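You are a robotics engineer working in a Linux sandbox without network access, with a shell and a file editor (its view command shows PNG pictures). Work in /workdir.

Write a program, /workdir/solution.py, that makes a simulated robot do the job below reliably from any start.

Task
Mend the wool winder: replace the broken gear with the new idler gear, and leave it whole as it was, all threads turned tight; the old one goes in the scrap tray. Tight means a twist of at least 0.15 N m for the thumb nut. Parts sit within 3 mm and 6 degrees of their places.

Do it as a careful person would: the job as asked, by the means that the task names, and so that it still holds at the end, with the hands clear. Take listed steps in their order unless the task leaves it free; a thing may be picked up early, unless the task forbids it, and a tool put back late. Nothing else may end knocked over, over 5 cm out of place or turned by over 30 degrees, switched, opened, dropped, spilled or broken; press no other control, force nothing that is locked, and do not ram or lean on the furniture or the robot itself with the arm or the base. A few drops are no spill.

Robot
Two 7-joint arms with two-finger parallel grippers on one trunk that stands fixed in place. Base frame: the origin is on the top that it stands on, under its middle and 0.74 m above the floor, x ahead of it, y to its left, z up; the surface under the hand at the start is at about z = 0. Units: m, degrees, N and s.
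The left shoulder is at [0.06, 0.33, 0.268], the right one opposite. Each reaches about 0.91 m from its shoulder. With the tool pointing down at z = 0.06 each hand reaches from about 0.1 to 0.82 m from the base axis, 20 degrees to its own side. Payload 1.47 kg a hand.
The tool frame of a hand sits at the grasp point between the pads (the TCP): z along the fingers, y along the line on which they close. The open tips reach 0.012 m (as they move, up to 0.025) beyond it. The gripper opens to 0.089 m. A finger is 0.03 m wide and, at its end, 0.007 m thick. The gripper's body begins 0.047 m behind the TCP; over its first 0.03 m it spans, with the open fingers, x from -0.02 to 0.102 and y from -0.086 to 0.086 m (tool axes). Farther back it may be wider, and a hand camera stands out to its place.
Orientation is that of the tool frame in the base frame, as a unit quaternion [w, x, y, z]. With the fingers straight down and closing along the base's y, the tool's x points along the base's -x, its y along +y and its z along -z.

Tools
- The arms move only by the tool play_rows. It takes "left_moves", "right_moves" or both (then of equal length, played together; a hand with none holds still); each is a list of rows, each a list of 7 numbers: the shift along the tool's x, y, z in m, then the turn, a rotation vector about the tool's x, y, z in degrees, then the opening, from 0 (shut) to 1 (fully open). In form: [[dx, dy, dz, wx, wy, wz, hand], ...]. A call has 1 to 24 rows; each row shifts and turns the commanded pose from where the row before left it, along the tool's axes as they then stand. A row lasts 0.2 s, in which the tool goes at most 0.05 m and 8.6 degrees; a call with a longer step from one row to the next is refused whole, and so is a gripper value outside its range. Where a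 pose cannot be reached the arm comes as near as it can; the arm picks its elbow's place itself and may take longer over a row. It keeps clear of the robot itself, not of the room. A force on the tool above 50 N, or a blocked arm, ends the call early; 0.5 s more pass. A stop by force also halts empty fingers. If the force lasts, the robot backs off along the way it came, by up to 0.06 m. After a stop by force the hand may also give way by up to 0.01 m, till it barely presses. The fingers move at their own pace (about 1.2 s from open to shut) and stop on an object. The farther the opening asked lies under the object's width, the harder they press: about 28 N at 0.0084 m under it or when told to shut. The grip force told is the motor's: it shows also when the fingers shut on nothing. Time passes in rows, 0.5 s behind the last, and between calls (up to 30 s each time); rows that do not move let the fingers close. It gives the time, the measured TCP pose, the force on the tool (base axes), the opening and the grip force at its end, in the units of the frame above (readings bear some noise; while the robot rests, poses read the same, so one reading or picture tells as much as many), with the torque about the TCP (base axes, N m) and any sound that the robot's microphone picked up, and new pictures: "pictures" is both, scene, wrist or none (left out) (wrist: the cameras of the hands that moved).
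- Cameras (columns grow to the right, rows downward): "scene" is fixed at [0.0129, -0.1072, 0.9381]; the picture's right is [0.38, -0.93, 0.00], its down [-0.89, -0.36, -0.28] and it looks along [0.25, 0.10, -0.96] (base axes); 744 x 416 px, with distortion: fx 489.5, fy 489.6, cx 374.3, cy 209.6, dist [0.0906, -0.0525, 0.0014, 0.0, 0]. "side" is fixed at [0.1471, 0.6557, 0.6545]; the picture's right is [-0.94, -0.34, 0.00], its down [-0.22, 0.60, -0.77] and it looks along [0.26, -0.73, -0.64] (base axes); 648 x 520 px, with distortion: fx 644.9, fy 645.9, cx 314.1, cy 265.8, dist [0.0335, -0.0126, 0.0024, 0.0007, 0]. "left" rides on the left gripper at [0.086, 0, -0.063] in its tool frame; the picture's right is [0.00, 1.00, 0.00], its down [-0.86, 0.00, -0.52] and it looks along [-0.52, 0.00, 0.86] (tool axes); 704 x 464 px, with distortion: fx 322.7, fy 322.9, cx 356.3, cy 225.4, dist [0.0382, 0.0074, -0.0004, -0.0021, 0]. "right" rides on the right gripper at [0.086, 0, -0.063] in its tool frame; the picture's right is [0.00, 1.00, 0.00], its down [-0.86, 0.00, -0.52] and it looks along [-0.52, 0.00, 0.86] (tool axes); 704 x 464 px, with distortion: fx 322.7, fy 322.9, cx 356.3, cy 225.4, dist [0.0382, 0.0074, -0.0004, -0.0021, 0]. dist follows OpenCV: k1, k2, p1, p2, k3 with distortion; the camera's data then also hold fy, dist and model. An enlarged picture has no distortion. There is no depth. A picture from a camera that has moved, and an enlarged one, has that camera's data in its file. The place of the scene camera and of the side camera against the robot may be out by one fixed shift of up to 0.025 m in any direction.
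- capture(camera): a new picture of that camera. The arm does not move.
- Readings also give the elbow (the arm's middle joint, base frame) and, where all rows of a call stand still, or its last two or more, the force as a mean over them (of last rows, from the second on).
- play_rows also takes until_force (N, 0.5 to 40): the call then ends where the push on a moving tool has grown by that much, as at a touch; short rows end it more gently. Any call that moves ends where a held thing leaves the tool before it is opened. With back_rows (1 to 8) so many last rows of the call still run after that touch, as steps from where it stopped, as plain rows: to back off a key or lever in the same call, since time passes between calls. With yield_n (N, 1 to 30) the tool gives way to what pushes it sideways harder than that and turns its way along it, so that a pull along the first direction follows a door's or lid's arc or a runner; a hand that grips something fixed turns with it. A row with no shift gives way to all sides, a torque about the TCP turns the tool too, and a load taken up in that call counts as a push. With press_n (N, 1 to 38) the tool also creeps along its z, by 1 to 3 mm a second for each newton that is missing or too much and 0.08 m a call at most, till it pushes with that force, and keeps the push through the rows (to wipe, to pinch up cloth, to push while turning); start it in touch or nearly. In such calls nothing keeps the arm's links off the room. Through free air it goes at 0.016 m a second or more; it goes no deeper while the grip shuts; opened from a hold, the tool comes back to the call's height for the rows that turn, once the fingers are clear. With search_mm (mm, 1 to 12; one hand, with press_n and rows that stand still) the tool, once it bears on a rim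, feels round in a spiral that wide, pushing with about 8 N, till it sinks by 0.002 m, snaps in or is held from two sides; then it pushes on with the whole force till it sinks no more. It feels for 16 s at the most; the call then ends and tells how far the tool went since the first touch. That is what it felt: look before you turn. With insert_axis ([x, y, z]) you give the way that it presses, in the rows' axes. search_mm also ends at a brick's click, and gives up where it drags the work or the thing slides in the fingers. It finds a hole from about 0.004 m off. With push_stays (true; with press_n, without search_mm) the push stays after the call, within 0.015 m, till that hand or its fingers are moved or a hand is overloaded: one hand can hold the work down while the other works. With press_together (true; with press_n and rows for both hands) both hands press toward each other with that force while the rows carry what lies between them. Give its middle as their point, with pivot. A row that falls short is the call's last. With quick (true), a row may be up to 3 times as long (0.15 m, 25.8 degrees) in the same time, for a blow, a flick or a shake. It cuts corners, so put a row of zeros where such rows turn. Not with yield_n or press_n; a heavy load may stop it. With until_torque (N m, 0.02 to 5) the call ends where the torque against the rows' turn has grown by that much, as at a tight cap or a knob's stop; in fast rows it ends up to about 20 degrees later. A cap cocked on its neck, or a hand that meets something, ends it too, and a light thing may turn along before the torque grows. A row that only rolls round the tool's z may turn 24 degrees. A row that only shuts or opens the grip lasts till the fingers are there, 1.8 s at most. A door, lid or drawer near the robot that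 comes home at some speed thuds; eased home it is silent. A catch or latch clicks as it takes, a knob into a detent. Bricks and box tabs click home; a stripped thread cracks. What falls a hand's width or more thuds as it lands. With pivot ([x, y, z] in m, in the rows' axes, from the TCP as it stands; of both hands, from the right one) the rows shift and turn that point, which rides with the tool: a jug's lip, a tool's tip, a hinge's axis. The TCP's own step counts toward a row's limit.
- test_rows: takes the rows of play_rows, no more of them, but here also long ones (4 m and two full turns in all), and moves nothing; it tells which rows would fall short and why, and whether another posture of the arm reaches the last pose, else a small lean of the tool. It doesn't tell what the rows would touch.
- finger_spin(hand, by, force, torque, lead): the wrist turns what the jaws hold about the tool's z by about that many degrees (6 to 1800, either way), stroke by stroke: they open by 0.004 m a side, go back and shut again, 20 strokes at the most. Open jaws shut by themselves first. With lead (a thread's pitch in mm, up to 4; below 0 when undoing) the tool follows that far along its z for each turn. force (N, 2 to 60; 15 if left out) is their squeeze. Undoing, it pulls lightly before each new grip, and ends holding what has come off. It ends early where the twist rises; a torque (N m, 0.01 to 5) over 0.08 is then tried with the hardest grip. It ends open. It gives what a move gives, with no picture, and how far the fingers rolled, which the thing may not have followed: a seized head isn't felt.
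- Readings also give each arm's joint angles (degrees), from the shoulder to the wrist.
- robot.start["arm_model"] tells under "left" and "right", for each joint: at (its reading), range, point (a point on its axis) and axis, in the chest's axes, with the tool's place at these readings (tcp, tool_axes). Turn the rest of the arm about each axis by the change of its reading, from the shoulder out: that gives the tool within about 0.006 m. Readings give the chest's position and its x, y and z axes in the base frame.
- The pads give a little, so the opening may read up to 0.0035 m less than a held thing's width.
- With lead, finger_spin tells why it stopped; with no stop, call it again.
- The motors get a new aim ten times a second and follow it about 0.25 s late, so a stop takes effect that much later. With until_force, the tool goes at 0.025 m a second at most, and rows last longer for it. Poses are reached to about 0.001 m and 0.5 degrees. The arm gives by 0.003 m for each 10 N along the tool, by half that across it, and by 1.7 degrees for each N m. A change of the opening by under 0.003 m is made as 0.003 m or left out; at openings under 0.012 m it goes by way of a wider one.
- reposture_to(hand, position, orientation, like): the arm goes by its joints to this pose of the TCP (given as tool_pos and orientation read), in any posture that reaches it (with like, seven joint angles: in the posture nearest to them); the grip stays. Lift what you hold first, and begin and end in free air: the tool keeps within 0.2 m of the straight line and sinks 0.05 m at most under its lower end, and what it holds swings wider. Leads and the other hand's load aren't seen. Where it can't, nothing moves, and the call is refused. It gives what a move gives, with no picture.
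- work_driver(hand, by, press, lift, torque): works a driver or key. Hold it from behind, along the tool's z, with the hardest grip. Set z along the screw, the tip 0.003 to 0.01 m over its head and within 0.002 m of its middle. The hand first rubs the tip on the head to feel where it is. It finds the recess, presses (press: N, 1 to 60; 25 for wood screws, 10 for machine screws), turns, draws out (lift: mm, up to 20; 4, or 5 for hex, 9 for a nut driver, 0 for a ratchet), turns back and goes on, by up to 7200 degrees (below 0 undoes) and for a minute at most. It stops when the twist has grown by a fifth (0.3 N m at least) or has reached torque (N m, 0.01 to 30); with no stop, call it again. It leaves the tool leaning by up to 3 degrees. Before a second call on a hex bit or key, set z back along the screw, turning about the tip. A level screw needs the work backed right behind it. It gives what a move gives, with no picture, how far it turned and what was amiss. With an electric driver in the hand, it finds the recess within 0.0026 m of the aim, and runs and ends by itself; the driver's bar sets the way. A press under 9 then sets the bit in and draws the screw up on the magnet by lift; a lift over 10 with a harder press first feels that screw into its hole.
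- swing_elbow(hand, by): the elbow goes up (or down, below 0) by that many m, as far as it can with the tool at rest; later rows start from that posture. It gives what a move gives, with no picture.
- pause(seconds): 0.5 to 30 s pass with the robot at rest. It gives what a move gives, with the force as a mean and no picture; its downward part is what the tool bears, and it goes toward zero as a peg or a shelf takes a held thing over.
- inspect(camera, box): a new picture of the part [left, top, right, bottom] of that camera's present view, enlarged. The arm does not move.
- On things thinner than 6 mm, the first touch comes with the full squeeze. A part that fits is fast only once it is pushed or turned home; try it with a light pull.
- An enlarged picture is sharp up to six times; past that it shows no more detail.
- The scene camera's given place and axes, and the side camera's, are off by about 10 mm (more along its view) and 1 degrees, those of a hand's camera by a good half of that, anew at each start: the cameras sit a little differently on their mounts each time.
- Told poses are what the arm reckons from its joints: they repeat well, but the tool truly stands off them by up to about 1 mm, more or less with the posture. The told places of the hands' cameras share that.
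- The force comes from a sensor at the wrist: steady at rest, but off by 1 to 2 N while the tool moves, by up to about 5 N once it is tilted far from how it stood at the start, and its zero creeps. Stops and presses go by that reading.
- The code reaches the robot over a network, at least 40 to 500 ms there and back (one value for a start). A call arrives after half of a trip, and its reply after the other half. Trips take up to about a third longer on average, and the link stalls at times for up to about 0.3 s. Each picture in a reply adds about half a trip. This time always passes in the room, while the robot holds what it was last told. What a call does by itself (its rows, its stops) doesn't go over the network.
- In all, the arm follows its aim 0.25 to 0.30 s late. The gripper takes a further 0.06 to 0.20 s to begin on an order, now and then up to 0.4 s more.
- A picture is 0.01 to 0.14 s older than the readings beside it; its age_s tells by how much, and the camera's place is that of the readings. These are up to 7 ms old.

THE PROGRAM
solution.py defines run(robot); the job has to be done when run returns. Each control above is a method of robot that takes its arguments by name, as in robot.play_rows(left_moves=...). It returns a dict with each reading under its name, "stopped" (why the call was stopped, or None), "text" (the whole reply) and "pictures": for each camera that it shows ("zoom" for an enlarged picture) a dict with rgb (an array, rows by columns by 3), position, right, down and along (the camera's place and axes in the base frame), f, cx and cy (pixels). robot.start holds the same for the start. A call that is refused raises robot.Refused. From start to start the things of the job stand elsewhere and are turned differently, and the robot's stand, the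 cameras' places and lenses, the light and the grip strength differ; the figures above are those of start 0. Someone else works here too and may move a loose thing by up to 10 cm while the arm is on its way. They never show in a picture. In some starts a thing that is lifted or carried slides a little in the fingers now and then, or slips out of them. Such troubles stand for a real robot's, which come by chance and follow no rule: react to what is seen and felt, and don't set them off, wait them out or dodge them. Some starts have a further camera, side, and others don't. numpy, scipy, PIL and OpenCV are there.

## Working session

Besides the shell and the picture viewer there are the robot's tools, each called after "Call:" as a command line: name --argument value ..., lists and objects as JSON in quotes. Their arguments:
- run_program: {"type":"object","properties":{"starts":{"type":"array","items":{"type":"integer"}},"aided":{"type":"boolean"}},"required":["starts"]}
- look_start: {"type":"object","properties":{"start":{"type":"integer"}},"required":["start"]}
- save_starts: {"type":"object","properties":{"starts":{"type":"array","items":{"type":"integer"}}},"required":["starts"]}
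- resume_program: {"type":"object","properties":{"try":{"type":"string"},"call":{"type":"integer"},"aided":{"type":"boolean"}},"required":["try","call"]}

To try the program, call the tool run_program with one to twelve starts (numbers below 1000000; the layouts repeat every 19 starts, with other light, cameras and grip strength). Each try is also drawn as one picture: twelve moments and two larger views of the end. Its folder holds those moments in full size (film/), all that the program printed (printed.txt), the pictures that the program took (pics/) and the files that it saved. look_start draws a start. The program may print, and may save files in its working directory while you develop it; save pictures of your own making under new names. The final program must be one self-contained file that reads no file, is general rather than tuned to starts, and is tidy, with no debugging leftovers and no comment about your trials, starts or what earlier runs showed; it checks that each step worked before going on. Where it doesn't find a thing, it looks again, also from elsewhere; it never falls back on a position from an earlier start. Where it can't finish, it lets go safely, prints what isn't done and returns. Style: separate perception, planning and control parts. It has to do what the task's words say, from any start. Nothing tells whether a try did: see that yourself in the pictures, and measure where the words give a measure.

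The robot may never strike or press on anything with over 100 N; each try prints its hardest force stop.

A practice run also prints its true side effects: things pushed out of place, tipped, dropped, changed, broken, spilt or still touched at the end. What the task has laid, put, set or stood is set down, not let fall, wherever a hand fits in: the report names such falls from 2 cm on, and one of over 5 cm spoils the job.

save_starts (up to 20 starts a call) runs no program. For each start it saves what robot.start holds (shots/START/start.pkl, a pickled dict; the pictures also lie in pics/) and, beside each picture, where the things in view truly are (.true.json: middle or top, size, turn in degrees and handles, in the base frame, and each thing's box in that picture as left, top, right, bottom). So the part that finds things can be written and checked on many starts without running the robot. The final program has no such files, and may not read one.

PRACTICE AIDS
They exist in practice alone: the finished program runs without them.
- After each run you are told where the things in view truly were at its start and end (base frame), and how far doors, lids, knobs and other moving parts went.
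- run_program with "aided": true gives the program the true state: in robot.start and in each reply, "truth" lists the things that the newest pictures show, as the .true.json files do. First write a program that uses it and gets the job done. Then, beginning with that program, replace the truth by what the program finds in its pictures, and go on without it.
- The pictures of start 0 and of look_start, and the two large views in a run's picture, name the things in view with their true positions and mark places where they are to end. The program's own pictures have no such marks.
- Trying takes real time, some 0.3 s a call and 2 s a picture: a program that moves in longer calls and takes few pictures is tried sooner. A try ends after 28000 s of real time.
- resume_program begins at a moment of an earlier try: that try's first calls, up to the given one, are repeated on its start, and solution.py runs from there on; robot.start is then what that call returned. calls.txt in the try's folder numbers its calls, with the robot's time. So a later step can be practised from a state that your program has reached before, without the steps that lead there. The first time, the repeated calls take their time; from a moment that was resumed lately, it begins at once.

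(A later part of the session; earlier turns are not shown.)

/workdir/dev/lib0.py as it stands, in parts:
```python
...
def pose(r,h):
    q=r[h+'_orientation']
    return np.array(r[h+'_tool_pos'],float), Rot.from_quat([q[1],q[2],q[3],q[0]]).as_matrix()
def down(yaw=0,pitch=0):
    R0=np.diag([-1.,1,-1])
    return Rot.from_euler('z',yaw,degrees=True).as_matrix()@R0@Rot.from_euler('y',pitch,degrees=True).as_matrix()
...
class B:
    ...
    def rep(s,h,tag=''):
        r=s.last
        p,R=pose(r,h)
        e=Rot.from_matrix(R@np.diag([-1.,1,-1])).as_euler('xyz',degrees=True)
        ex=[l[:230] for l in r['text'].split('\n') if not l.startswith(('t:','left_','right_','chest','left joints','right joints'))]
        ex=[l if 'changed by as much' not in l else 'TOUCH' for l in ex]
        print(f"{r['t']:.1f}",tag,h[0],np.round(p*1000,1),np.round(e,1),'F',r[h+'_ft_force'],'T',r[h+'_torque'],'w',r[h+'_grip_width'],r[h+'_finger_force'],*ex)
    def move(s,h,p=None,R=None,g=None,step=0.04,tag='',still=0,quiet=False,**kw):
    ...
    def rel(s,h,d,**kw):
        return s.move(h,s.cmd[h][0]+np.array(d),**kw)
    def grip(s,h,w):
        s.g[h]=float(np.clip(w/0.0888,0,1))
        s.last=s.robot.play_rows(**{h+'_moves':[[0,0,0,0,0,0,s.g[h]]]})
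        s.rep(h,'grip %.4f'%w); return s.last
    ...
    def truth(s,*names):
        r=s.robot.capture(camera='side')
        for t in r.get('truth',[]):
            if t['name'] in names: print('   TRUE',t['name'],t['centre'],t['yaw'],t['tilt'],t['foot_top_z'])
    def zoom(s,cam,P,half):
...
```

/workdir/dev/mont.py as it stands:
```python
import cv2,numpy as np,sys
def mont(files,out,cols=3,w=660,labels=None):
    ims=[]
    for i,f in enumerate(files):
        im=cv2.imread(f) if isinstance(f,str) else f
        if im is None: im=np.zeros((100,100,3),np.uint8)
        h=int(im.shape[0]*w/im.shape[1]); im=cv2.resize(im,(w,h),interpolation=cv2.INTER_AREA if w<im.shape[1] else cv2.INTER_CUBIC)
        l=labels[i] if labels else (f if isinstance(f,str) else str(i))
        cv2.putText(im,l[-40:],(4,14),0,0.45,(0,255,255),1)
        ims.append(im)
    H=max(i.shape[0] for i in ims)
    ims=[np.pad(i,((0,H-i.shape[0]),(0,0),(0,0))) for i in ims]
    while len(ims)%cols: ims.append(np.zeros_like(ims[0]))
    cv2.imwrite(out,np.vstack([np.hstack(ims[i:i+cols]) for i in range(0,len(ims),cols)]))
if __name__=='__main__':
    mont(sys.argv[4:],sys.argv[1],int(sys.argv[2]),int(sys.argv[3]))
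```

View /workdir/dev/m.png

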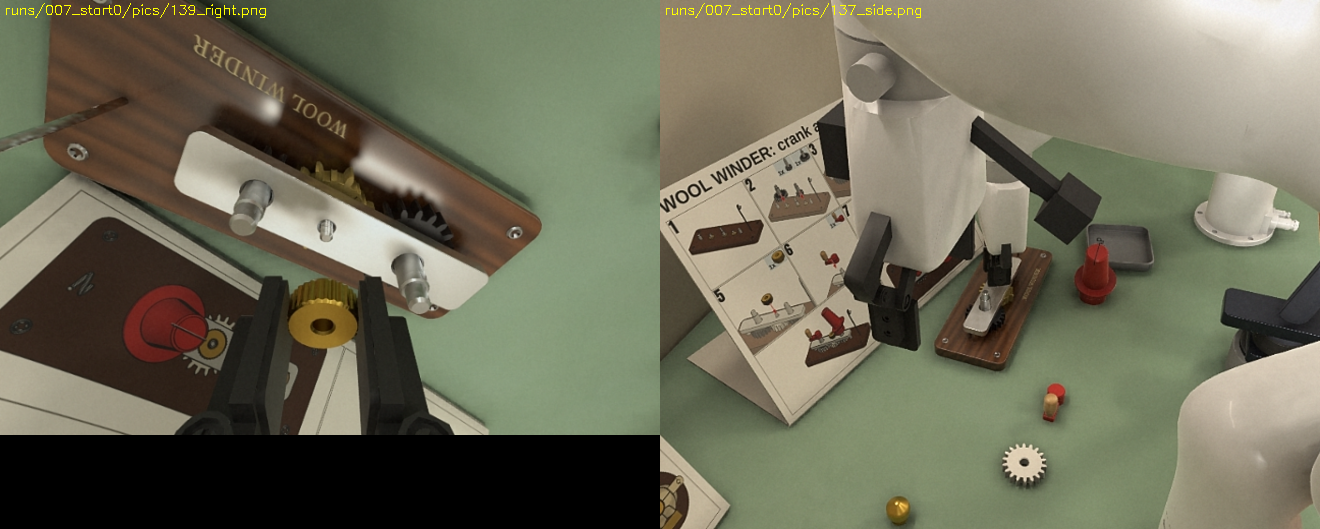

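```bash
cd /workdir; cat > solution.py <<'E'
import sys,time; sys.path.insert(0,'/workdir/dev')
from lib0 import *
def run(robot):
    b=B(robot); h='right'
    X,Y=0.365,-0.003
    b.move(h,[X,Y,0.18],down(-90),quiet=True)
    b.move(h,[0.26,0.02,0.18],quiet=True)
    b.move(h,[0.26,0.02,0.045],quiet=True)
    b.rel(h,[0,0,-0.03],until_force=3,step=0.002)
    b.grip(h,0.042)
    b.rel(h,[0,0,0.12],quiet=True)
    b.move(h,[X,Y+0.012,0.15])
    b.zoom(h,[X,Y+0.01,0.04],0.07)
    b.move(h,[X,Y+0.012,0.057])
    b.grip(h,0)
    robot.capture(camera=h)
    for k in range(3): b.rel(h,[0,0,0.004])
    b.rel(h,[0,0,0.03],step=0.005)
    b.truth('thumb nut','drive gear','spindle gear','bridge plate','broken gear'); robot.capture(camera=h)
    b.move(h,[X,Y+0.012,0.2],quiet=True)
    b.move(h,[0.16,0.03,0.2],quiet=True)
    b.move(h,[0.16,0.03,0.04],quiet=True)
    b.rel(h,[0,0,-0.03],until_force=3,step=0.002)
    b.grip(h,0.06)
    b.rel(h,[0,0,0.14],quiet=True)
    b.zoom(h,[0.16,0.03,0.005],0.09)
    b.move(h,[X,Y-0.06,0.18],down(-90,15))
    b.zoom(h,[X,Y,0.03],0.06)
    b.move(h,[X-0.03,Y,0.18],down(0,0))
    b.zoom(h,[X,Y,0.03],0.06)
    b.move(h,[X,Y,0.12],down(-90,0))
    b.zoom(h,[X,Y,0.03],0.04)
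    b.truth('thumb nut','drive gear','spindle gear','bridge plate','broken gear')
E
```

```text
(no output)
```

Call:
resume_program --try "007_start0" --call 109 --aided true

```text
start 0: the program ran to its end; ended at 253 s after 31 calls; force stops 0; side effects: none; picture: runs/008_start0/film.png
truly, at the start (base frame, m): drive gear middle [0.365, 0.045, 0.043], turned -90.0 degrees; spindle gear middle [0.365, -0.039, 0.042], turned -90.0 degrees; idler gear middle [0.249, 0.238, 0.006], turned 18.0 degrees; bridge plate middle [0.365, 0.009, 0.036], turned -90.0 degrees; thumb nut middle [0.365, -0.003, 0.048], turned -90.0 degrees; crank middle [0.365, 0.059, 0.077], turned -90.0 degrees; winding cone middle [0.365, -0.043, 0.104], turned -90.0 degrees; broken gear middle [0.365, -0.003, 0.024], turned -90.0 degrees; dish top [0.225, -0.19, 0.004], turned -75.0 degrees; wool winder leaflet middle [0.567, 0.053, 0.133], turned -104.0 degrees; finial middle [0.355, 0.34, 0.015], turned -180.0 degrees; scrap tray middle [0.225, -0.19, 0.009], turned -75.0 degrees; padded arm middle [0.272, 0.404, 0.007], turned -93.0 degrees; bust section middle [0.408, 0.45, 0.04], turned -100.0 degrees
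truly, at the end (base frame, m): drive gear middle [0.365, 0.045, 0.043], turned -90.0 degrees; spindle gear middle [0.365, -0.039, 0.042], turned -90.0 degrees; idler gear middle [0.249, 0.238, 0.006], turned 18.0 degrees; bridge plate middle [0.16, 0.03, 0.005], turned -90.0 degrees; thumb nut middle [0.261, 0.02, 0.007], turned -90.0 degrees; crank middle [0.241, 0.145, 0.019], turned -90.0 degrees; winding cone middle [0.24, -0.077, 0.048], turned -90.0 degrees; broken gear middle [0.365, -0.003, 0.024], turned -90.0 degrees; dish top [0.225, -0.19, 0.004], turned -75.0 degrees; wool winder leaflet middle [0.567, 0.053, 0.133], turned -104.0 degrees; scrap tray middle [0.225, -0.19, 0.009], turned -75.0 degrees; finial middle [0.355, 0.34, 0.015], turned -180.0 degrees; padded arm middle [0.272, 0.404, 0.007], turned -93.0 degrees; bust section middle [0.408, 0.45, 0.04], turned -100.0 degrees; padded arm middle [0.273, 0.484, 0.007], turned -86.0 degrees; dress form foot middle [0.335, 0.6, 0.013], turned -90.0 degrees
212.3  ->[260.  20.  15.] r [260.2  19.8  29.9] [ -0.1  -0.2 -90. ] F [0.1, 0.3, 0.3] T [0.0, 0.0, 0.02] w 0.0239 27.6 TOUCH
213.8 grip 0.0420 r [260.2  19.7  29.8] [ -0.1  -0.2 -90. ] F [0.1, 0.1, 0.0] T [-0.01, 0.01, 0.02] w 0.042 0.1
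217.6  ->[365.   9. 150.] r [364.5   9.6 150. ] [ -0.1  -0.2 -90. ] F [0.0, -0.1, 0.1] T [0.01, 0.0, 0.01] w 0.042 0.2
220.4  ->[365.   9.  57.] r [364.5   8.3  57.5] [ -0.1  -0.2 -90. ] F [0.0, 0.1, 0.2] T [-0.02, 0.01, 0.02] w 0.042 0.1
221.9 grip 0.0000 r [365.1   8.5  57.5] [ -0.1  -0.2 -90. ] F [0.1, 0.2, 0.1] T [0.0, -0.02, 0.04] w 0.0321 28.0
223.5  ->[365.   9.  61.] r [364.8   7.9  60.7] [ -0.1  -0.2 -90. ] F [0.0, 0.1, -0.9] T [0.01, 0.0, 0.02] w 0.0321 27.7
224.6  ->[365.   9.  65.] r [364.9   7.9  65.2] [ -0.1  -0.2 -90. ] F [0.3, -0.4, -1.3] T [0.06, 0.05, 0.02] w 0.0321 28.0
225.7  ->[365.   9.  69.] r [364.9   8.   69.2] [ -0.1  -0.2 -90. ] F [0.1, 0.1, -1.0] T [-0.01, 0.02, 0.02] w 0.0321 28.0
227.8  ->[365.   9.  99.] r [364.9   8.9  99.3] [ -0.1  -0.2 -90. ] F [0.0, 0.1, -1.0] T [-0.01, 0.0, 0.02] w 0.0321 27.8
   TRUE drive gear [0.365, 0.045, 0.043] -90.0 0 [0.018, 0.068]
   TRUE spindle gear [0.365, -0.039, 0.042] -90.0 0 [0.018, 0.066]
   TRUE bridge plate [0.366, 0.009, 0.078] -90.0 0 [0.073, 0.082]
   TRUE thumb nut [0.261, 0.02, 0.007] -90.0 0 [0.0, 0.014]
   TRUE broken gear [0.365, -0.003, 0.024] -90.0 0 [0.018, 0.03]
236.9  ->[160.  30.  10.] r [159.1  29.5  25.8] [ -0.1  -0.1 -90. ] F [0.2, 0.0, -0.3] T [0.05, 0.0, 0.01] w 0.0321 27.3 TOUCH
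238.6 grip 0.0600 r [160.2  30.3  25.9] [ -0.1  -0.2 -90. ] F [0.1, 0.1, 0.1] T [0.0, 0.02, 0.02] w 0.0603 0.0
243.8  ->[365. -63. 180.] r [363.7 -62.5 180. ] [ -0.2  14.8 -90.4] F [0.0, 0.0, 0.0] T [0.01, 0.0, 0.02] w 0.0603 0.2
248.3  ->[335.  -3. 180.] r [335.   -3.4 179.6] [-0.   0.3 -0.2] F [0.2, -0.1, 0.1] T [0.02, 0.02, 0.01] w 0.0603 0.1
252.2  ->[365.  -3. 120.] r [366.   -3.5 119.5] [ -0.1  -0.1 -90.5] F [0.0, -0.1, 0.0] T [0.03, 0.0, 0.03] w 0.0603 0.1
   TRUE drive gear [0.365, 0.045, 0.043] -90.0 0 [0.018, 0.068]
   TRUE spindle gear [0.365, -0.039, 0.042] -90.0 0 [0.018, 0.066]
   TRUE bridge plate [0.16, 0.03, 0.005] -90.0 0 [0.0, 0.009]
   TRUE thumb nut [0.261, 0.02, 0.007] -90.0 0 [0.0, 0.014]
   TRUE broken gear [0.365, -0.003, 0.024] -90.0 0 [0.018, 0.03]
```

```bash
cd /workdir; d=$(ls -d runs/* | tail -1); echo $d; head -2 $d/printed.txt; cat $d/calls.txt | tail -1; python3 dev/mont.py dev/m.png 3 660  $(ls $d/pics/*right.png | tail -2) $(ls $d/pics/*zoom.png | tail -4)
```

```text
runs/008_start0
212.3  ->[260.  20.  15.] r [260.2  19.8  29.9] [ -0.1  -0.2 -90. ] F [0.1, 0.3, 0.3] T [0.0, 0.0, 0.02] w 0.0239 27.6 TOUCH
213.8 grip 0.0420 r [260.2  19.7  29.8] [ -0.1  -0.2 -90. ] F [0.1, 0.1, 0.0] T [-0.01, 0.01, 0.02] w 0.042 0.1
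140 253.0 s capture
```

View /workdir/dev/m.png

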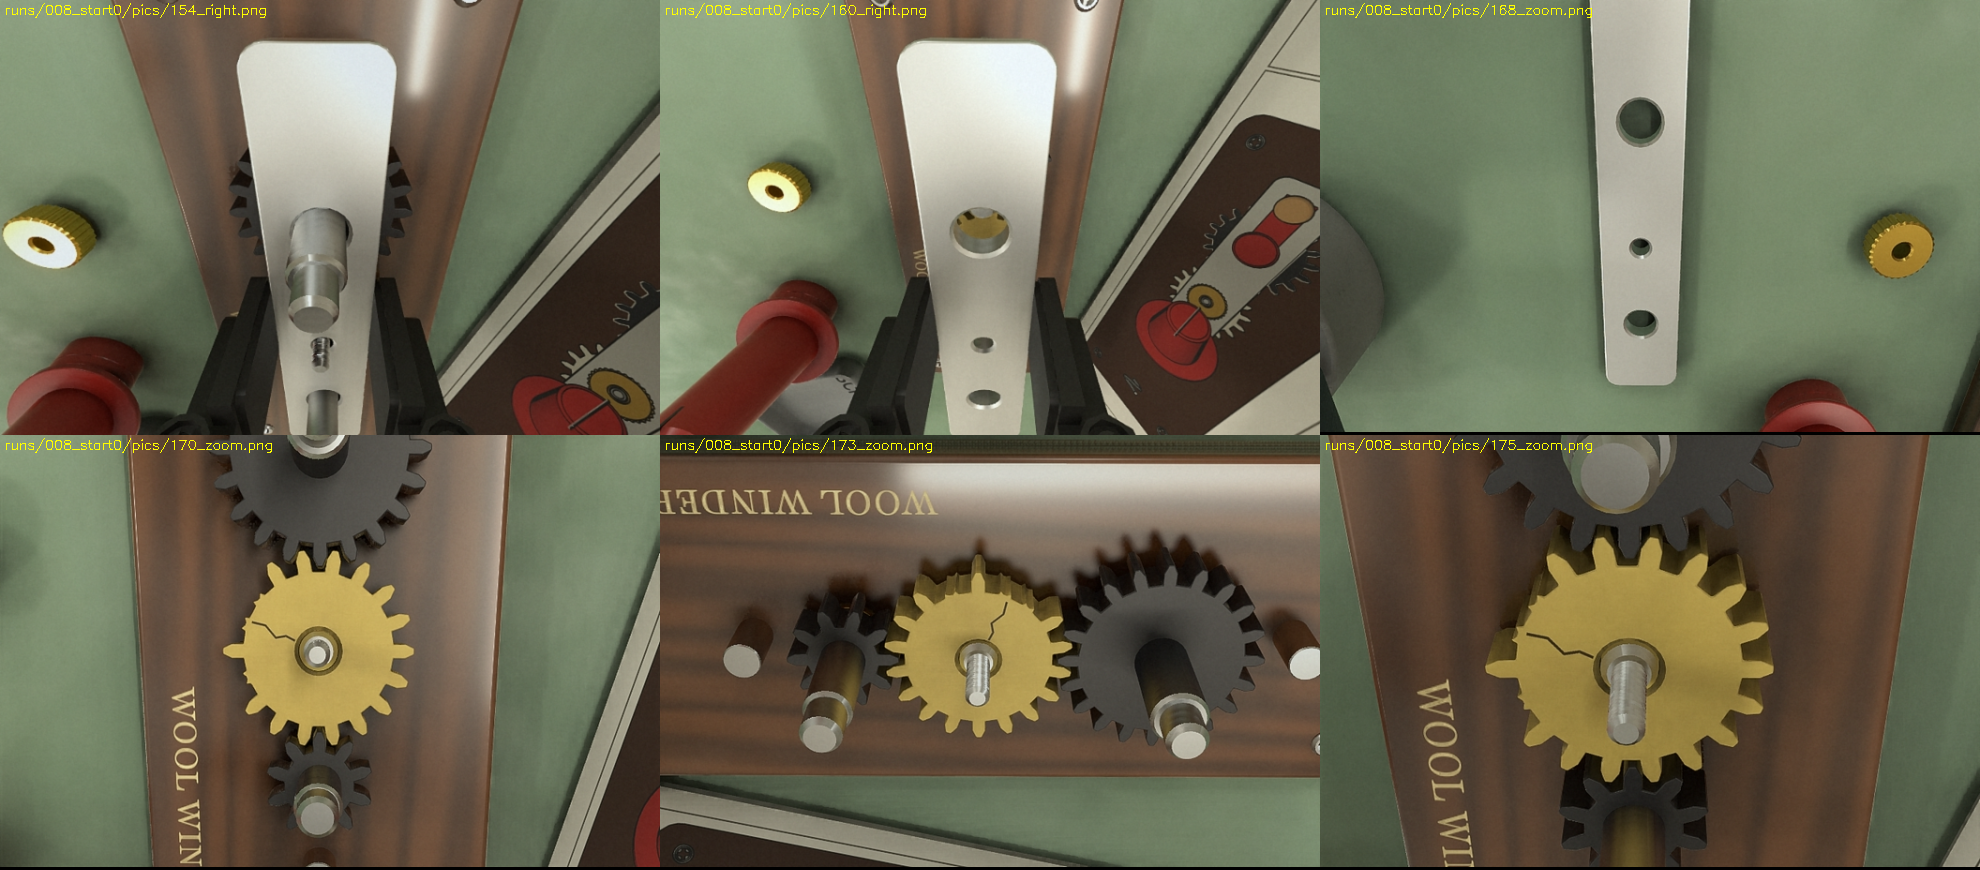

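```bash
cd /workdir; cat > solution.py <<'E'
import sys,time; sys.path.insert(0,'/workdir/dev')
from lib0 import *
def run(robot):
    b=B(robot); h='right'
    X,Y=0.365,-0.003
    b.move(h,[X,Y,0.042],down(-90))
    b.grip(h,0)
    for k in range(2): b.rel(h,[0,0,0.005])
    b.rel(h,[0,0,0.04],step=0.005)
    b.truth('drive gear','spindle gear','broken gear'); robot.capture(camera=h)
    b.move(h,[X,Y,0.2],quiet=True)
    b.move(h,[0.225,-0.19,0.2],down(-75),quiet=True)
    b.move(h,[0.225,-0.19,0.04],quiet=True)
    b.rel(h,[0,0,-0.03],until_force=3,step=0.002)
    b.grip(h,0.058)
    b.rel(h,[0,0,0.16],quiet=True)
    b.move('left',[0.3,0.5,0.4],quiet=True)
    b.move(h,[0.249,0.238,0.2],down(-92),g=0.7)
    b.move(h,[0.249,0.238,0.1],quiet=True)
    b.zoom(h,[0.249,0.238,0.01],0.04)
    b.move(h,[0.249,0.238,0.0245]); print(b.last['right_joint angles'])
    b.grip(h,0)
    b.rel(h,[0,0,0.16],quiet=True)
    robot.capture(camera=h)
    b.move(h,[X,Y,0.18],down(-100),quiet=True)
    b.move(h,[X,Y,0.08])
    b.truth('idler gear')
    robot.capture(camera=h)
    b.move(h,[X,Y,0.04],until_force=4,step=0.002)
    b.truth('drive gear','spindle gear','idler gear'); robot.capture(camera=h)
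    b.grip(h,0.058)
    b.rel(h,[0,0,0.08],quiet=True)
    b.truth('drive gear','spindle gear','idler gear','broken gear'); robot.capture(camera=h)
E
```

```text
(no output)
```

Call:
resume_program --try "008_start0" --call 140 --aided true

```text
start 0: the program ran to its end; ended at 302 s after 32 calls; force stops 0; side effects: none; picture: runs/009_start0/film.png
truly, at the start (base frame, m): drive gear middle [0.365, 0.045, 0.043], turned -90.0 degrees; spindle gear middle [0.365, -0.039, 0.042], turned -90.0 degrees; idler gear middle [0.249, 0.238, 0.006], turned 18.0 degrees; bridge plate middle [0.365, 0.009, 0.036], turned -90.0 degrees; thumb nut middle [0.365, -0.003, 0.048], turned -90.0 degrees; crank middle [0.365, 0.059, 0.077], turned -90.0 degrees; winding cone middle [0.365, -0.043, 0.104], turned -90.0 degrees; broken gear middle [0.365, -0.003, 0.024], turned -90.0 degrees; dish top [0.225, -0.19, 0.004], turned -75.0 degrees; wool winder leaflet middle [0.567, 0.053, 0.133], turned -104.0 degrees; finial middle [0.355, 0.34, 0.015], turned -180.0 degrees; scrap tray middle [0.225, -0.19, 0.009], turned -75.0 degrees; padded arm middle [0.272, 0.404, 0.007], turned -93.0 degrees; bust section middle [0.408, 0.45, 0.04], turned -100.0 degrees
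truly, at the end (base frame, m): drive gear middle [0.365, 0.045, 0.043], turned -90.0 degrees; spindle gear middle [0.365, -0.039, 0.042], turned -89.0 degrees; idler gear middle [0.365, -0.003, 0.024], turned 10.0 degrees; bridge plate middle [0.16, 0.03, 0.005], turned -90.0 degrees; thumb nut middle [0.261, 0.02, 0.007], turned -90.0 degrees; crank middle [0.241, 0.145, 0.019], turned -90.0 degrees; winding cone middle [0.24, -0.077, 0.048], turned -90.0 degrees; broken gear middle [0.226, -0.19, 0.01], turned -75.0 degrees; dish top [0.225, -0.19, 0.004], turned -75.0 degrees; wool winder leaflet middle [0.567, 0.053, 0.133], turned -104.0 degrees; scrap tray middle [0.225, -0.19, 0.009], turned -75.0 degrees; finial middle [0.355, 0.34, 0.015], turned -180.0 degrees; bust section middle [0.408, 0.45, 0.04], turned -100.0 degrees; padded arm middle [0.273, 0.484, 0.007], turned -86.0 degrees; padded arm middle [0.272, 0.404, 0.007], turned -93.0 degrees; dress form foot middle [0.335, 0.6, 0.013], turned -90.0 degrees
254.4  ->[365.  -3.  42.] r [364.9  -1.7  42.4] [ -0.2   0.  -89.8] F [0.4, 0.4, 0.1] T [-0.02, 0.05, 0.01] w 0.0603 0.2
256.7 grip 0.0000 r [364.9  -2.4  41.5] [ -0.1   0.1 -89.9] F [0.1, -0.2, 0.3] T [0.04, 0.02, 0.02] w 0.0496 27.1
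257.8  ->[365.  -3.  47.] r [364.5  -2.7  46.4] [ -0.1   0.1 -89.9] F [0.0, -0.1, -0.2] T [0.03, 0.01, 0.01] w 0.0496 26.8
258.9  ->[365.  -3.  52.] r [364.9  -2.6  51.6] [  0.    0.  -89.9] F [0.2, -0.2, -0.2] T [0.05, 0.03, 0.01] w 0.0496 27.4
261.4  ->[365.  -3.  92.] r [364.9  -2.2  92.3] [  0.    0.  -89.8] F [0.0, 0.0, -0.3] T [0.02, 0.01, 0.01] w 0.0496 27.0
   TRUE drive gear [0.365, 0.045, 0.043] -90.0 0 [0.018, 0.068]
   TRUE spindle gear [0.365, -0.039, 0.042] -90.0 0 [0.018, 0.066]
   TRUE broken gear [0.365, -0.003, 0.075] -90.0 0 [0.068, 0.081]
271.3  ->[ 225. -190.   10.] r [ 225.5 -189.9   27.7] [ -0.2   0.  -74.7] F [0.0, -0.2, 0.3] T [0.03, 0.01, 0.03] w 0.0496 27.3 TOUCH
273.6 grip 0.0580 r [ 225.6 -189.9   27.7] [ -0.2   0.  -74.7] F [0.1, -0.1, 0.1] T [0.03, 0.02, 0.02] w 0.0584 0.0
280.1  ->[249. 238. 200.] r [248.7 238.8 198.2] [ -0.1  -0.4 -91.8] F [0.0, 0.1, -0.2] T [0.01, -0.01, 0.01] w 0.0624 0.1
283.4  ->[249.  238.   24.5] r [248.4 238.   22.9] [  0.1  -0.2 -91.8] F [-0.2, -0.1, 0.4] T [0.04, -0.04, 0.02] w 0.0624 0.0
[51.5, 42.9, 24.3, 94.8, -22.5, 47.5, -2.7]
285.7 grip 0.0000 r [248.3 237.7  22.9] [  0.1  -0.2 -91.8] F [0.1, 0.1, 0.1] T [0.02, 0.02, 0.01] w 0.0489 27.2
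292.0  ->[365.  -3.  80.] r [364.6  -2.7  79. ] [ -0.2  -0.1 -99.7] F [-0.3, -0.2, -0.4] T [0.04, -0.04, 0.02] w 0.0489 27.0
   TRUE idler gear [0.365, -0.002, 0.062] 10.0 0 [0.056, 0.068]
297.0  ->[365.  -3.  40.] r [364.5  -3.2  52.6] [ -0.2  -0.1 -99.7] F [-0.2, -0.7, 0.1] T [0.0, 0.04, 0.03] w 0.0489 26.8 TOUCH
   TRUE drive gear [0.365, 0.045, 0.043] -90.0 0 [0.018, 0.068]
   TRUE spindle gear [0.365, -0.039, 0.042] -90.0 0 [0.018, 0.066]
   TRUE idler gear [0.365, -0.002, 0.036] 10.0 0 [0.029, 0.042]
299.4 grip 0.0580 r [364.6  -3.   52.8] [ -0.1  -0.1 -99.7] F [0.0, -0.1, 0.1] T [0.03, 0.01, 0.03] w 0.058 0.2
   TRUE drive gear [0.365, 0.045, 0.043] -90.0 0 [0.018, 0.068]
   TRUE spindle gear [0.365, -0.039, 0.042] -89.0 0 [0.018, 0.066]
   TRUE idler gear [0.365, -0.003, 0.024] 10.0 0 [0.018, 0.03]
   TRUE broken gear [0.226, -0.19, 0.01] -75.0 0 [0.004, 0.016]
```

```bash
cd /workdir; d=$(ls -d runs/* | tail -1); echo $d; head -2 $d/printed.txt; cat $d/calls.txt | tail -1; python3 dev/mont.py dev/m.png 3 600  $(ls $d/pics/*right.png | tail -5) $(ls $d/pics/*zoom.png | tail -1)
```

```text
runs/009_start0
254.4  ->[365.  -3.  42.] r [364.9  -1.7  42.4] [ -0.2   0.  -89.8] F [0.4, 0.4, 0.1] T [-0.02, 0.05, 0.01] w 0.0603 0.2
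256.7 grip 0.0000 r [364.9  -2.4  41.5] [ -0.1   0.1 -89.9] F [0.1, -0.2, 0.3] T [0.04, 0.02, 0.02] w 0.0496 27.1
172 301.5 s capture
```

View /workdir/dev/m.png

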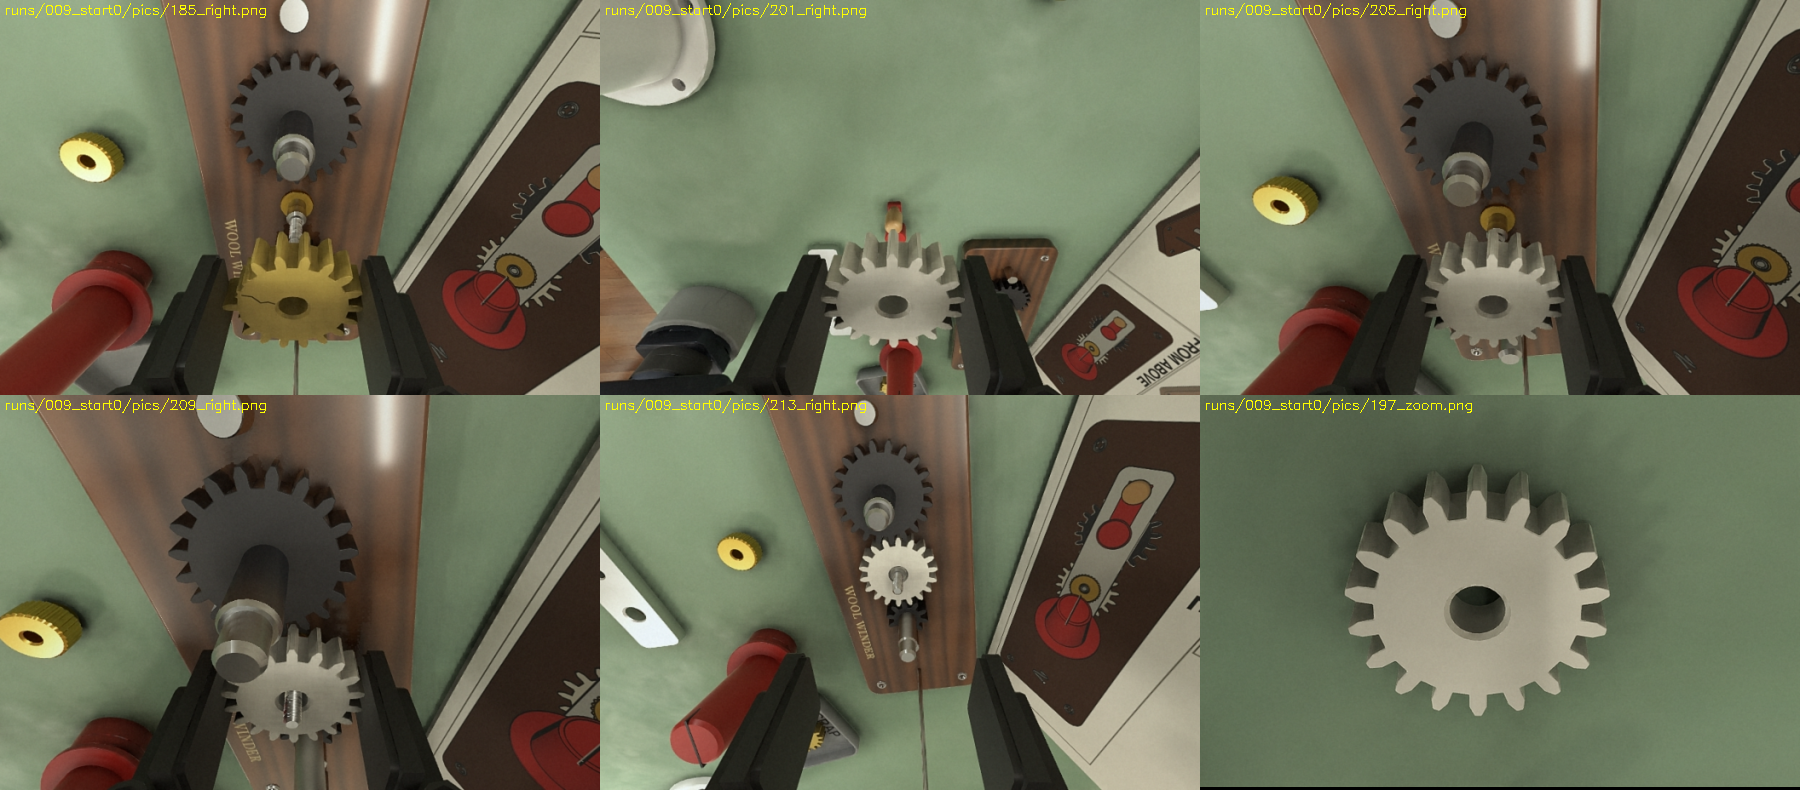

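```bash
cd /workdir; cat > solution.py <<'E'
import sys,time; sys.path.insert(0,'/workdir/dev')
from lib0 import *
def run(robot):
    b=B(robot); h='right'
    X,Y=0.365,-0.003
    b.move(h,[X,Y,0.2],down(-90),g=0.5,quiet=True)
    b.move(h,[0.16,0.03,0.2],quiet=True)
    b.move(h,[0.16,0.03,0.04],quiet=True)
    b.move(h,[0.16,0.03,0.026],quiet=True)
    b.grip(h,0)
    b.rel(h,[0,0,0.17],quiet=True)
    b.move(h,[X,Y+0.012,0.2],quiet=True)
    b.move(h,[X,Y+0.012,0.1])
    b.move(h,[X,Y+0.012,0.055],until_force=4,step=0.002)
    b.truth('drive gear','spindle gear','bridge plate')
    b.grip(h,0.042)
    b.rel(h,[0,0,0.13],quiet=True)
    b.truth('drive gear','spindle gear','bridge plate')
    b.move(h,[0.261,0.02,0.18],quiet=True)
    b.move(h,[0.261,0.02,0.04],quiet=True)
    b.move(h,[0.261,0.02,0.027],quiet=True)
    b.grip(h,0)
    b.rel(h,[0,0,0.15],quiet=True)
    b.move(h,[X,Y,0.18],down(30),quiet=True)
    b.move(h,[X,Y,0.085])
    b.move(h,[X,Y,0.066],until_force=3,step=0.002)
    b.truth('thumb nut')
    def rows(r,**kw):
        b.last=robot.play_rows(right_moves=r,**kw); return b.last
    G=0.028/0.0888
    rows([[0,0,0,0,0,24,0]]*5,press_n=4); b.rep(h,'turn')
    b.truth('thumb nut')
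    for k in range(24):
        rows([[0,0,0,0,0,0,G]]+[[0,0,0,0,0,-24,G]]*5+[[0,0,0,0,0,0,G]]*2+[[0,0,0,0,0,0,0]])
        if k<3: b.truth('thumb nut')
        rows([[0,0,24/360*0.001,0,0,24,0]]*5,until_torque=0.1)
        b.rep(h,'stroke %d'%k)
        if b.last['stopped']: break
    b.truth('thumb nut','drive gear','spindle gear','bridge plate')
E
```

```text
(no output)
```

Call:
resume_program --try "009_start0" --call 172 --aided true

```text
start 0: the program ran to its end; ended at 430 s after 58 calls; force stops 0; side effects: ww nut is still touched; picture: runs/010_start0/film.png
truly, at the start (base frame, m): drive gear middle [0.365, 0.045, 0.043], turned -90.0 degrees; spindle gear middle [0.365, -0.039, 0.042], turned -90.0 degrees; idler gear middle [0.249, 0.238, 0.006], turned 18.0 degrees; bridge plate middle [0.365, 0.009, 0.036], turned -90.0 degrees; thumb nut middle [0.365, -0.003, 0.048], turned -90.0 degrees; crank middle [0.365, 0.059, 0.077], turned -90.0 degrees; winding cone middle [0.365, -0.043, 0.104], turned -90.0 degrees; broken gear middle [0.365, -0.003, 0.024], turned -90.0 degrees; dish top [0.225, -0.19, 0.004], turned -75.0 degrees; wool winder leaflet middle [0.567, 0.053, 0.133], turned -104.0 degrees; finial middle [0.355, 0.34, 0.015], turned -180.0 degrees; scrap tray middle [0.225, -0.19, 0.009], turned -75.0 degrees; padded arm middle [0.272, 0.404, 0.007], turned -93.0 degrees; bust section middle [0.408, 0.45, 0.04], turned -100.0 degrees
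truly, at the end (base frame, m): drive gear middle [0.365, 0.045, 0.043], turned -90.0 degrees; spindle gear middle [0.365, -0.039, 0.042], turned -89.0 degrees; idler gear middle [0.365, -0.003, 0.024], turned 10.0 degrees; bridge plate middle [0.366, 0.009, 0.036], turned -90.0 degrees; thumb nut middle [0.365, -0.003, 0.048], turned -16.0 degrees; crank middle [0.241, 0.145, 0.019], turned -90.0 degrees; winding cone middle [0.24, -0.077, 0.048], turned -90.0 degrees; broken gear middle [0.226, -0.19, 0.01], turned -75.0 degrees; dish top [0.225, -0.19, 0.004], turned -75.0 degrees; wool winder leaflet middle [0.567, 0.053, 0.133], turned -104.0 degrees; scrap tray middle [0.225, -0.19, 0.009], turned -75.0 degrees; finial middle [0.355, 0.34, 0.015], turned -180.0 degrees; bust section middle [0.408, 0.45, 0.04], turned -100.0 degrees; padded arm middle [0.273, 0.484, 0.007], turned -86.0 degrees; padded arm middle [0.272, 0.404, 0.007], turned -93.0 degrees; dress form foot middle [0.335, 0.6, 0.013], turned -90.0 degrees
239 28.1 TOUCH
   TRUE thumb nut [0.365, -0.003, 0.054] 32.0 0 [0.046, 0.061]
343.5 turn r [364.5  -2.9  72.5] [  0.   -0.2 -90.3] F [-1.0, -0.5, 2.2] T [-0.02, 0.05, 0.04] w 0.0239 27.4
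   TRUE thumb nut [0.365, -0.003, 0.053] -88.0 0 [0.046, 0.06]
   TRUE thumb nut [0.365, -0.003, 0.053] -88.0 0 [0.046, 0.06]
349.9 stroke 0 r [364.5  -3.6  71.5] [ -0.1  -0.4 -90.6] F [-1.2, -3.7, 1.7] T [0.04, -0.02, 0.04] w 0.0239 27.6
   TRUE thumb nut [0.365, -0.003, 0.053] 151.0 0 [0.046, 0.06]
356.1 stroke 1 r [364.6  -3.5  70.9] [ -0.1  -0.2 -90.8] F [0.5, -2.6, 0.6] T [0.03, -0.05, 0.05] w 0.0239 27.9
   TRUE thumb nut [0.365, -0.003, 0.052] 30.0 0 [0.045, 0.06]
362.2 stroke 2 r [364.5  -4.1  70.7] [ -0.2  -0.3 -90. ] F [-1.3, -4.5, 3.7] T [-0.04, -0.12, 0.05] w 0.0239 28.4
368.1 stroke 3 r [364.4  -3.7  69.7] [  0.   -0.3 -90.5] F [-1.0, -3.5, 2.3] T [-0.05, 0.1, 0.04] w 0.0239 28.4
374.0 stroke 4 r [364.3  -3.4  69.6] [ -0.1  -0.2 -90.3] F [-0.3, -3.3, 3.3] T [0.0, -0.01, 0.05] w 0.0239 28.0
379.8 stroke 5 r [364.4  -3.6  68.8] [ -0.1  -0.2 -90.4] F [0.9, -2.9, 0.4] T [0.01, -0.02, 0.05] w 0.0239 27.7
385.1 stroke 6 r [364.5  -3.8  68.3] [ -0.1  -0.2 -90.6] F [0.8, -2.3, 0.2] T [0.0, 0.02, 0.04] w 0.0239 27.3
390.6 stroke 7 r [364.4  -4.   67.3] [ -0.2  -0.2 -90.5] F [-2.1, -3.4, 1.6] T [0.02, -0.05, 0.04] w 0.0239 27.8
396.5 stroke 8 r [364.6  -4.   67. ] [ -0.1  -0.2 -90.5] F [1.3, -2.6, 0.3] T [-0.05, -0.06, 0.04] w 0.0239 27.6
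402.1 stroke 9 r [364.3  -4.   67. ] [  0.   -0.2 -90.6] F [0.5, -2.4, 0.6] T [-0.03, 0.15, 0.0] w 0.0239 28.0
407.3 stroke 10 r [364.5  -3.8  66.3] [ -0.1  -0.2 -90.4] F [-1.0, -3.4, 1.6] T [-0.04, 0.14, 0.04] w 0.0239 28.0
412.6 stroke 11 r [364.6  -3.5  65.5] [ -0.2  -0.3 -90.4] F [0.2, -3.1, 1.0] T [0.02, -0.1, 0.05] w 0.0239 28.5
418.3 stroke 12 r [364.5  -3.9  65.1] [ -0.2  -0.3 -90.6] F [-0.6, -3.9, 1.5] T [-0.02, -0.06, 0.05] w 0.0237 27.8
424.4 stroke 13 r [364.5  -3.4  65. ] [  0.   -0.2 -90.5] F [-0.4, -3.7, 3.3] T [-0.02, 0.05, 0.05] w 0.0237 27.8
429.8 stroke 14 r [365.1  -3.4  65.1] [ -0.1   0.1 -10.4] F [0.5, -0.2, 0.6] T [0.02, -0.02, 0.05] w 0.0237 27.1 stopped in row 4 (right hand): the torque grew by the amount asked; the commanded pose is now the measured one
   TRUE drive gear [0.365, 0.045, 0.043] -90.0 0 [0.018, 0.068]
   TRUE spindle gear [0.365, -0.039, 0.042] -89.0 0 [0.018, 0.066]
   TRUE bridge plate [0.366, 0.009, 0.036] -90.0 0 [0.032, 0.041]
   TRUE thumb nut [0.365, -0.003, 0.048] -16.0 0 [0.041, 0.055]
```

```bash
cd /workdir; d=$(ls -d runs/* | tail -1); echo $d; head -24 $d/printed.txt; cat $d/calls.txt | tail -1
```

```text
runs/010_start0
309.8 grip 0.0000 r [159.8  30.2  25.6] [ -0.2  -0.  -90.4] F [0.0, 0.2, 0.0] T [0.04, -0.01, 0.01] w 0.0321 27.7
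315.4  ->[365.   9. 100.] r [364.3   9.1 100.2] [ -0.2  -0.  -90.3] F [-0.3, -0.1, -1.2] T [0.03, -0.04, 0.02] w 0.0321 28.1
321.1  ->[365.   9.  55.] r [365.    8.8  57.1] [  0.    0.  -90.3] F [-0.3, 0.4, 0.1] T [0.08, -0.01, 0.03] w 0.0321 27.8 TOUCH
   TRUE drive gear [0.365, 0.045, 0.043] -90.0 0 [0.018, 0.068]
   TRUE spindle gear [0.365, -0.039, 0.042] -89.0 0 [0.018, 0.066]
   TRUE bridge plate [0.366, 0.009, 0.036] -90.0 0 [0.032, 0.041]
323.1 grip 0.0420 r [364.9   8.8  57.1] [  0.    0.  -90.4] F [-0.2, 0.1, 0.0] T [0.0, -0.02, 0.02] w 0.0416 0.0
   TRUE drive gear [0.365, 0.045, 0.043] -90.0 0 [0.018, 0.068]
   TRUE spindle gear [0.365, -0.039, 0.042] -89.0 0 [0.018, 0.066]
   TRUE bridge plate [0.366, 0.008, 0.036] -90.0 0 [0.032, 0.041]
331.4 grip 0.0000 r [260.   20.3  26.6] [ -0.2  -0.  -90.4] F [-0.1, -0.1, 0.1] T [0.01, -0.01, 0.02] w 0.0239 27.3
338.4  ->[365.  -3.  85.] r [364.5  -3.   84.8] [-0.1 -0.1 29.8] F [0.0, 0.0, -0.3] T [0.02, 0.0, 0.02] w 0.0239 27.7
340.8  ->[365.  -3.  66.] r [364.   -3.6  73.1] [-0.1  0.  29.7] F [-0.1, -0.5, 0.1] T [0.03, 0.01, 0.01] w 0.0239 28.1 TOUCH
   TRUE thumb nut [0.365, -0.003, 0.054] 32.0 0 [0.046, 0.061]
343.5 turn r [364.5  -2.9  72.5] [  0.   -0.2 -90.3] F [-1.0, -0.5, 2.2] T [-0.02, 0.05, 0.04] w 0.0239 27.4
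   TRUE thumb nut [0.365, -0.003, 0.053] -88.0 0 [0.046, 0.06]
   TRUE thumb nut [0.365, -0.003, 0.053] -88.0 0 [0.046, 0.06]
349.9 stroke 0 r [364.5  -3.6  71.5] [ -0.1  -0.4 -90.6] F [-1.2, -3.7, 1.7] T [0.04, -0.02, 0.04] w 0.0239 27.6
   TRUE thumb nut [0.365, -0.003, 0.053] 151.0 0 [0.046, 0.06]
356.1 stroke 1 r [364.6  -3.5  70.9] [ -0.1  -0.2 -90.8] F [0.5, -2.6, 0.6] T [0.03, -0.05, 0.05] w 0.0239 27.9
   TRUE thumb nut [0.365, -0.003, 0.052] 30.0 0 [0.045, 0.06]
362.2 stroke 2 r [364.5  -4.1  70.7] [ -0.2  -0.3 -90. ] F [-1.3, -4.5, 3.7] T [-0.04, -0.12, 0.05] w 0.0239 28.4
368.1 stroke 3 r [364.4  -3.7  69.7] [  0.   -0.3 -90.5] F [-1.0, -3.5, 2.3] T [-0.05, 0.1, 0.04] w 0.0239 28.4
374.0 stroke 4 r [364.3  -3.4  69.6] [ -0.1  -0.2 -90.3] F [-0.3, -3.3, 3.3] T [0.0, -0.01, 0.05] w 0.0239 28.0
230 430.1 s capture
```

```bash
cd /workdir; cat > solution.py <<'E'
import sys,time; sys.path.insert(0,'/workdir/dev')
from lib0 import *
def run(robot):
    b=B(robot); h='right'
    X,Y=0.365,-0.003
    def rows(r,**kw):
        b.last=robot.play_rows(right_moves=r,**kw); return b.last
    for k in range(14):
        rows([[0,0,0,0,0,2,0]]+[[0,0,0,0,0,0,0]]*3); b.rep(h)
        if b.last['right_torque'][2]>0.33: break
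    b.truth('thumb nut')
    b.cmd[h]=pose(b.last,h)
    b.grip(h,0.028)
    b.rel(h,[0,0,0.1],quiet=True)
    b.truth('thumb nut')
    b.move(h,[0.241,0.131,0.17],down(-90),g=0.5,quiet=True)
    b.move(h,[0.241,0.131,0.04],quiet=True)
    b.move(h,[0.241,0.131,0.0265],quiet=True)
    b.grip(h,0)
    b.rel(h,[0,0,0.16],quiet=True)
    b.move(h,[X,Y+0.048,0.18],quiet=True)
    b.move(h,[X,Y+0.048,0.1])
    b.move(h,[X,Y+0.048,0.08],until_force=3,step=0.002)
    for k in range(8):
        b.rel(h,[0,0,-0.001])
        if b.last['right_ft_force'][2]>22: break
    b.truth('crank')
    b.grip(h,0.04)
    b.rel(h,[0,0,0.12],quiet=True)
    b.move(h,[0.2405,-0.0705,0.2],g=0.7,quiet=True)
    b.move(h,[0.2405,-0.0705,0.069],quiet=True)
    b.grip(h,0)
    b.rel(h,[0,0,0.14],quiet=True)
    b.move(h,[X,Y-0.0335,0.2],quiet=True)
    b.move(h,[X,Y-0.0335,0.145])
    b.move(h,[X,Y-0.0335,0.12],until_force=3,step=0.002)
    for k in range(8):
        b.rel(h,[0,0,-0.001])
        if b.last['right_ft_force'][2]>22: break
    b.truth('winding cone')
    b.grip(h,0.06)
    b.rel(h,[0,0,0.12],quiet=True)
E
```

```text
(no output)
```

Call:
resume_program --try "010_start0" --call 230 --aided true

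```text
start 0: the program ran to its end; ended at 513 s after 55 calls; force stops 0; side effects: none; picture: runs/011_start0/film.png
truly, at the start (base frame, m): drive gear middle [0.365, 0.045, 0.043], turned -90.0 degrees; spindle gear middle [0.365, -0.039, 0.042], turned -90.0 degrees; idler gear middle [0.249, 0.238, 0.006], turned 18.0 degrees; bridge plate middle [0.365, 0.009, 0.036], turned -90.0 degrees; thumb nut middle [0.365, -0.003, 0.048], turned -90.0 degrees; crank middle [0.365, 0.059, 0.077], turned -90.0 degrees; winding cone middle [0.365, -0.043, 0.104], turned -90.0 degrees; broken gear middle [0.365, -0.003, 0.024], turned -90.0 degrees; dish top [0.225, -0.19, 0.004], turned -75.0 degrees; wool winder leaflet middle [0.567, 0.053, 0.133], turned -104.0 degrees; finial middle [0.355, 0.34, 0.015], turned -180.0 degrees; scrap tray middle [0.225, -0.19, 0.009], turned -75.0 degrees; padded arm middle [0.272, 0.404, 0.007], turned -93.0 degrees; bust section middle [0.408, 0.45, 0.04], turned -100.0 degrees
truly, at the end (base frame, m): drive gear middle [0.365, 0.045, 0.043], turned -90.0 degrees; idler gear middle [0.365, -0.003, 0.024], turned 10.0 degrees; bridge plate middle [0.366, 0.009, 0.036], turned -90.0 degrees; thumb nut middle [0.365, -0.003, 0.048], turned -44.0 degrees; crank middle [0.365, 0.059, 0.077], turned -89.0 degrees; winding cone middle [0.365, -0.043, 0.105], turned -90.0 degrees; broken gear middle [0.226, -0.19, 0.01], turned -75.0 degrees; dish top [0.225, -0.19, 0.004], turned -75.0 degrees; wool winder leaflet middle [0.567, 0.053, 0.133], turned -104.0 degrees; scrap tray middle [0.225, -0.19, 0.009], turned -75.0 degrees; bust section middle [0.408, 0.45, 0.04], turned -100.0 degrees; padded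 arm middle [0.273, 0.484, 0.007], turned -86.0 degrees; padded arm middle [0.272, 0.404, 0.007], turned -93.0 degrees; dress form foot middle [0.335, 0.6, 0.013], turned -90.0 degrees; finial middle [0.355, 0.34, 0.015], turned -180.0 degrees
   45.   82.8] r [365.2  46.4  85.9] [ -0.1  -0.1 -90.2] F [-2.3, -1.9, 6.9] T [-0.07, -0.02, 0.01] w 0.022 28.2
477.1  ->[365.   45.   81.8] r [365.4  46.6  85.9] [ -0.1  -0.1 -90.2] F [-3.1, -2.9, 9.0] T [-0.12, 0.01, 0.02] w 0.022 27.8
478.2  ->[365.   45.   80.8] r [365.5  46.7  85.8] [ -0.1  -0.1 -90.2] F [-4.0, -2.6, 10.9] T [-0.11, 0.04, 0.02] w 0.022 28.0
479.3  ->[365.   45.   79.8] r [365.5  46.6  85.8] [  0.    0.  -90.2] F [-3.3, -2.3, 12.2] T [-0.09, 0.02, 0.01] w 0.022 28.6
480.4  ->[365.   45.   78.8] r [365.6  46.7  85.7] [ -0.    0.2 -90.2] F [-3.8, -3.1, 14.1] T [-0.1, 0.01, 0.02] w 0.022 28.4
481.5  ->[365.   45.   77.8] r [365.7  46.5  84.7] [  0.    0.  -90.2] F [-4.4, -3.7, 15.0] T [-0.12, 0.08, 0.02] w 0.022 27.8 heard: snap
   TRUE crank [0.366, 0.06, 0.077] -88.0 0 [0.058, 0.096]
483.9 grip 0.0400 r [365.6  46.4  84.7] [ -0.2  -0.2 -90.2] F [-0.6, 0.0, 0.1] T [0.02, -0.08, 0.02] w 0.04 0.1
491.6 grip 0.0000 r [240.3 -69.8  68.7] [  0.2   0.  -90.2] F [-0.6, 0.1, 0.3] T [0.01, -0.08, 0.02] w 0.0356 27.1
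496.4  ->[365.  -36.5 145. ] r [365.2 -35.5 144.6] [  0.1   0.1 -90.2] F [-0.6, 0.7, -0.1] T [-0.08, -0.1, 0.02] w 0.0356 27.3
499.7  ->[365.  -36.5 120. ] r [365.2 -35.5 125.7] [  0.    0.  -90.2] F [-0.7, 0.0, 0.7] T [0.0, -0.06, 0.02] w 0.0356 27.2 TOUCH
500.8  ->[365.  -36.5 124.7] r [365.3 -35.4 125.7] [  0.    0.  -90.2] F [-1.0, -0.2, 2.7] T [-0.04, -0.02, 0.02] w 0.0356 27.0
501.9  ->[365.  -36.5 123.7] r [365.5 -35.2 125.7] [  0.   -0.2 -90.2] F [-1.6, -0.7, 4.8] T [-0.07, 0.01, 0.02] w 0.0356 27.4
503.0  ->[365.  -36.5 122.7] r [365.3 -35.1 125.7] [  0.2   0.  -90.2] F [-1.2, -0.9, 6.4] T [-0.1, 0.01, 0.02] w 0.0356 26.9
504.1  ->[365.  -36.5 121.7] r [365.7 -35.1 125.6] [ -0.2  -0.  -90.2] F [-3.1, -0.6, 8.7] T [-0.08, 0.13, 0.01] w 0.0356 27.4
505.2  ->[365.  -36.5 120.7] r [365.5 -34.8 125.6] [  0.   -0.2 -90.2] F [-2.5, -1.6, 10.4] T [-0.16, 0.11, 0.01] w 0.0356 27.4
506.3  ->[365.  -36.5 119.7] r [365.6 -34.9 125.6] [ -0.2  -0.  -90.2] F [-3.4, -1.1, 12.3] T [-0.11, 0.18, 0.01] w 0.0356 27.2
507.4  ->[365.  -36.5 118.7] r [365.7 -34.7 125.5] [ -0.2  -0.  -90.2] F [-4.2, -1.4, 14.3] T [-0.16, 0.21, 0.0] w 0.0356 27.1
508.5  ->[365.  -36.5 117.7] r [366.  -34.2 125.6] [ -0.2  -0.  -90.2] F [-4.7, -1.9, 16.5] T [-0.18, 0.27, 0.0] w 0.0356 27.5
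   TRUE winding cone [0.366, -0.042, 0.105] -90.0 1 [0.057, 0.154]
511.5 grip 0.0600 r [365.6 -34.4 125.9] [ -0.2  -0.  -90.2] F [-0.5, 0.1, 0.2] T [0.01, -0.07, 0.02] w 0.0601 0.1
```

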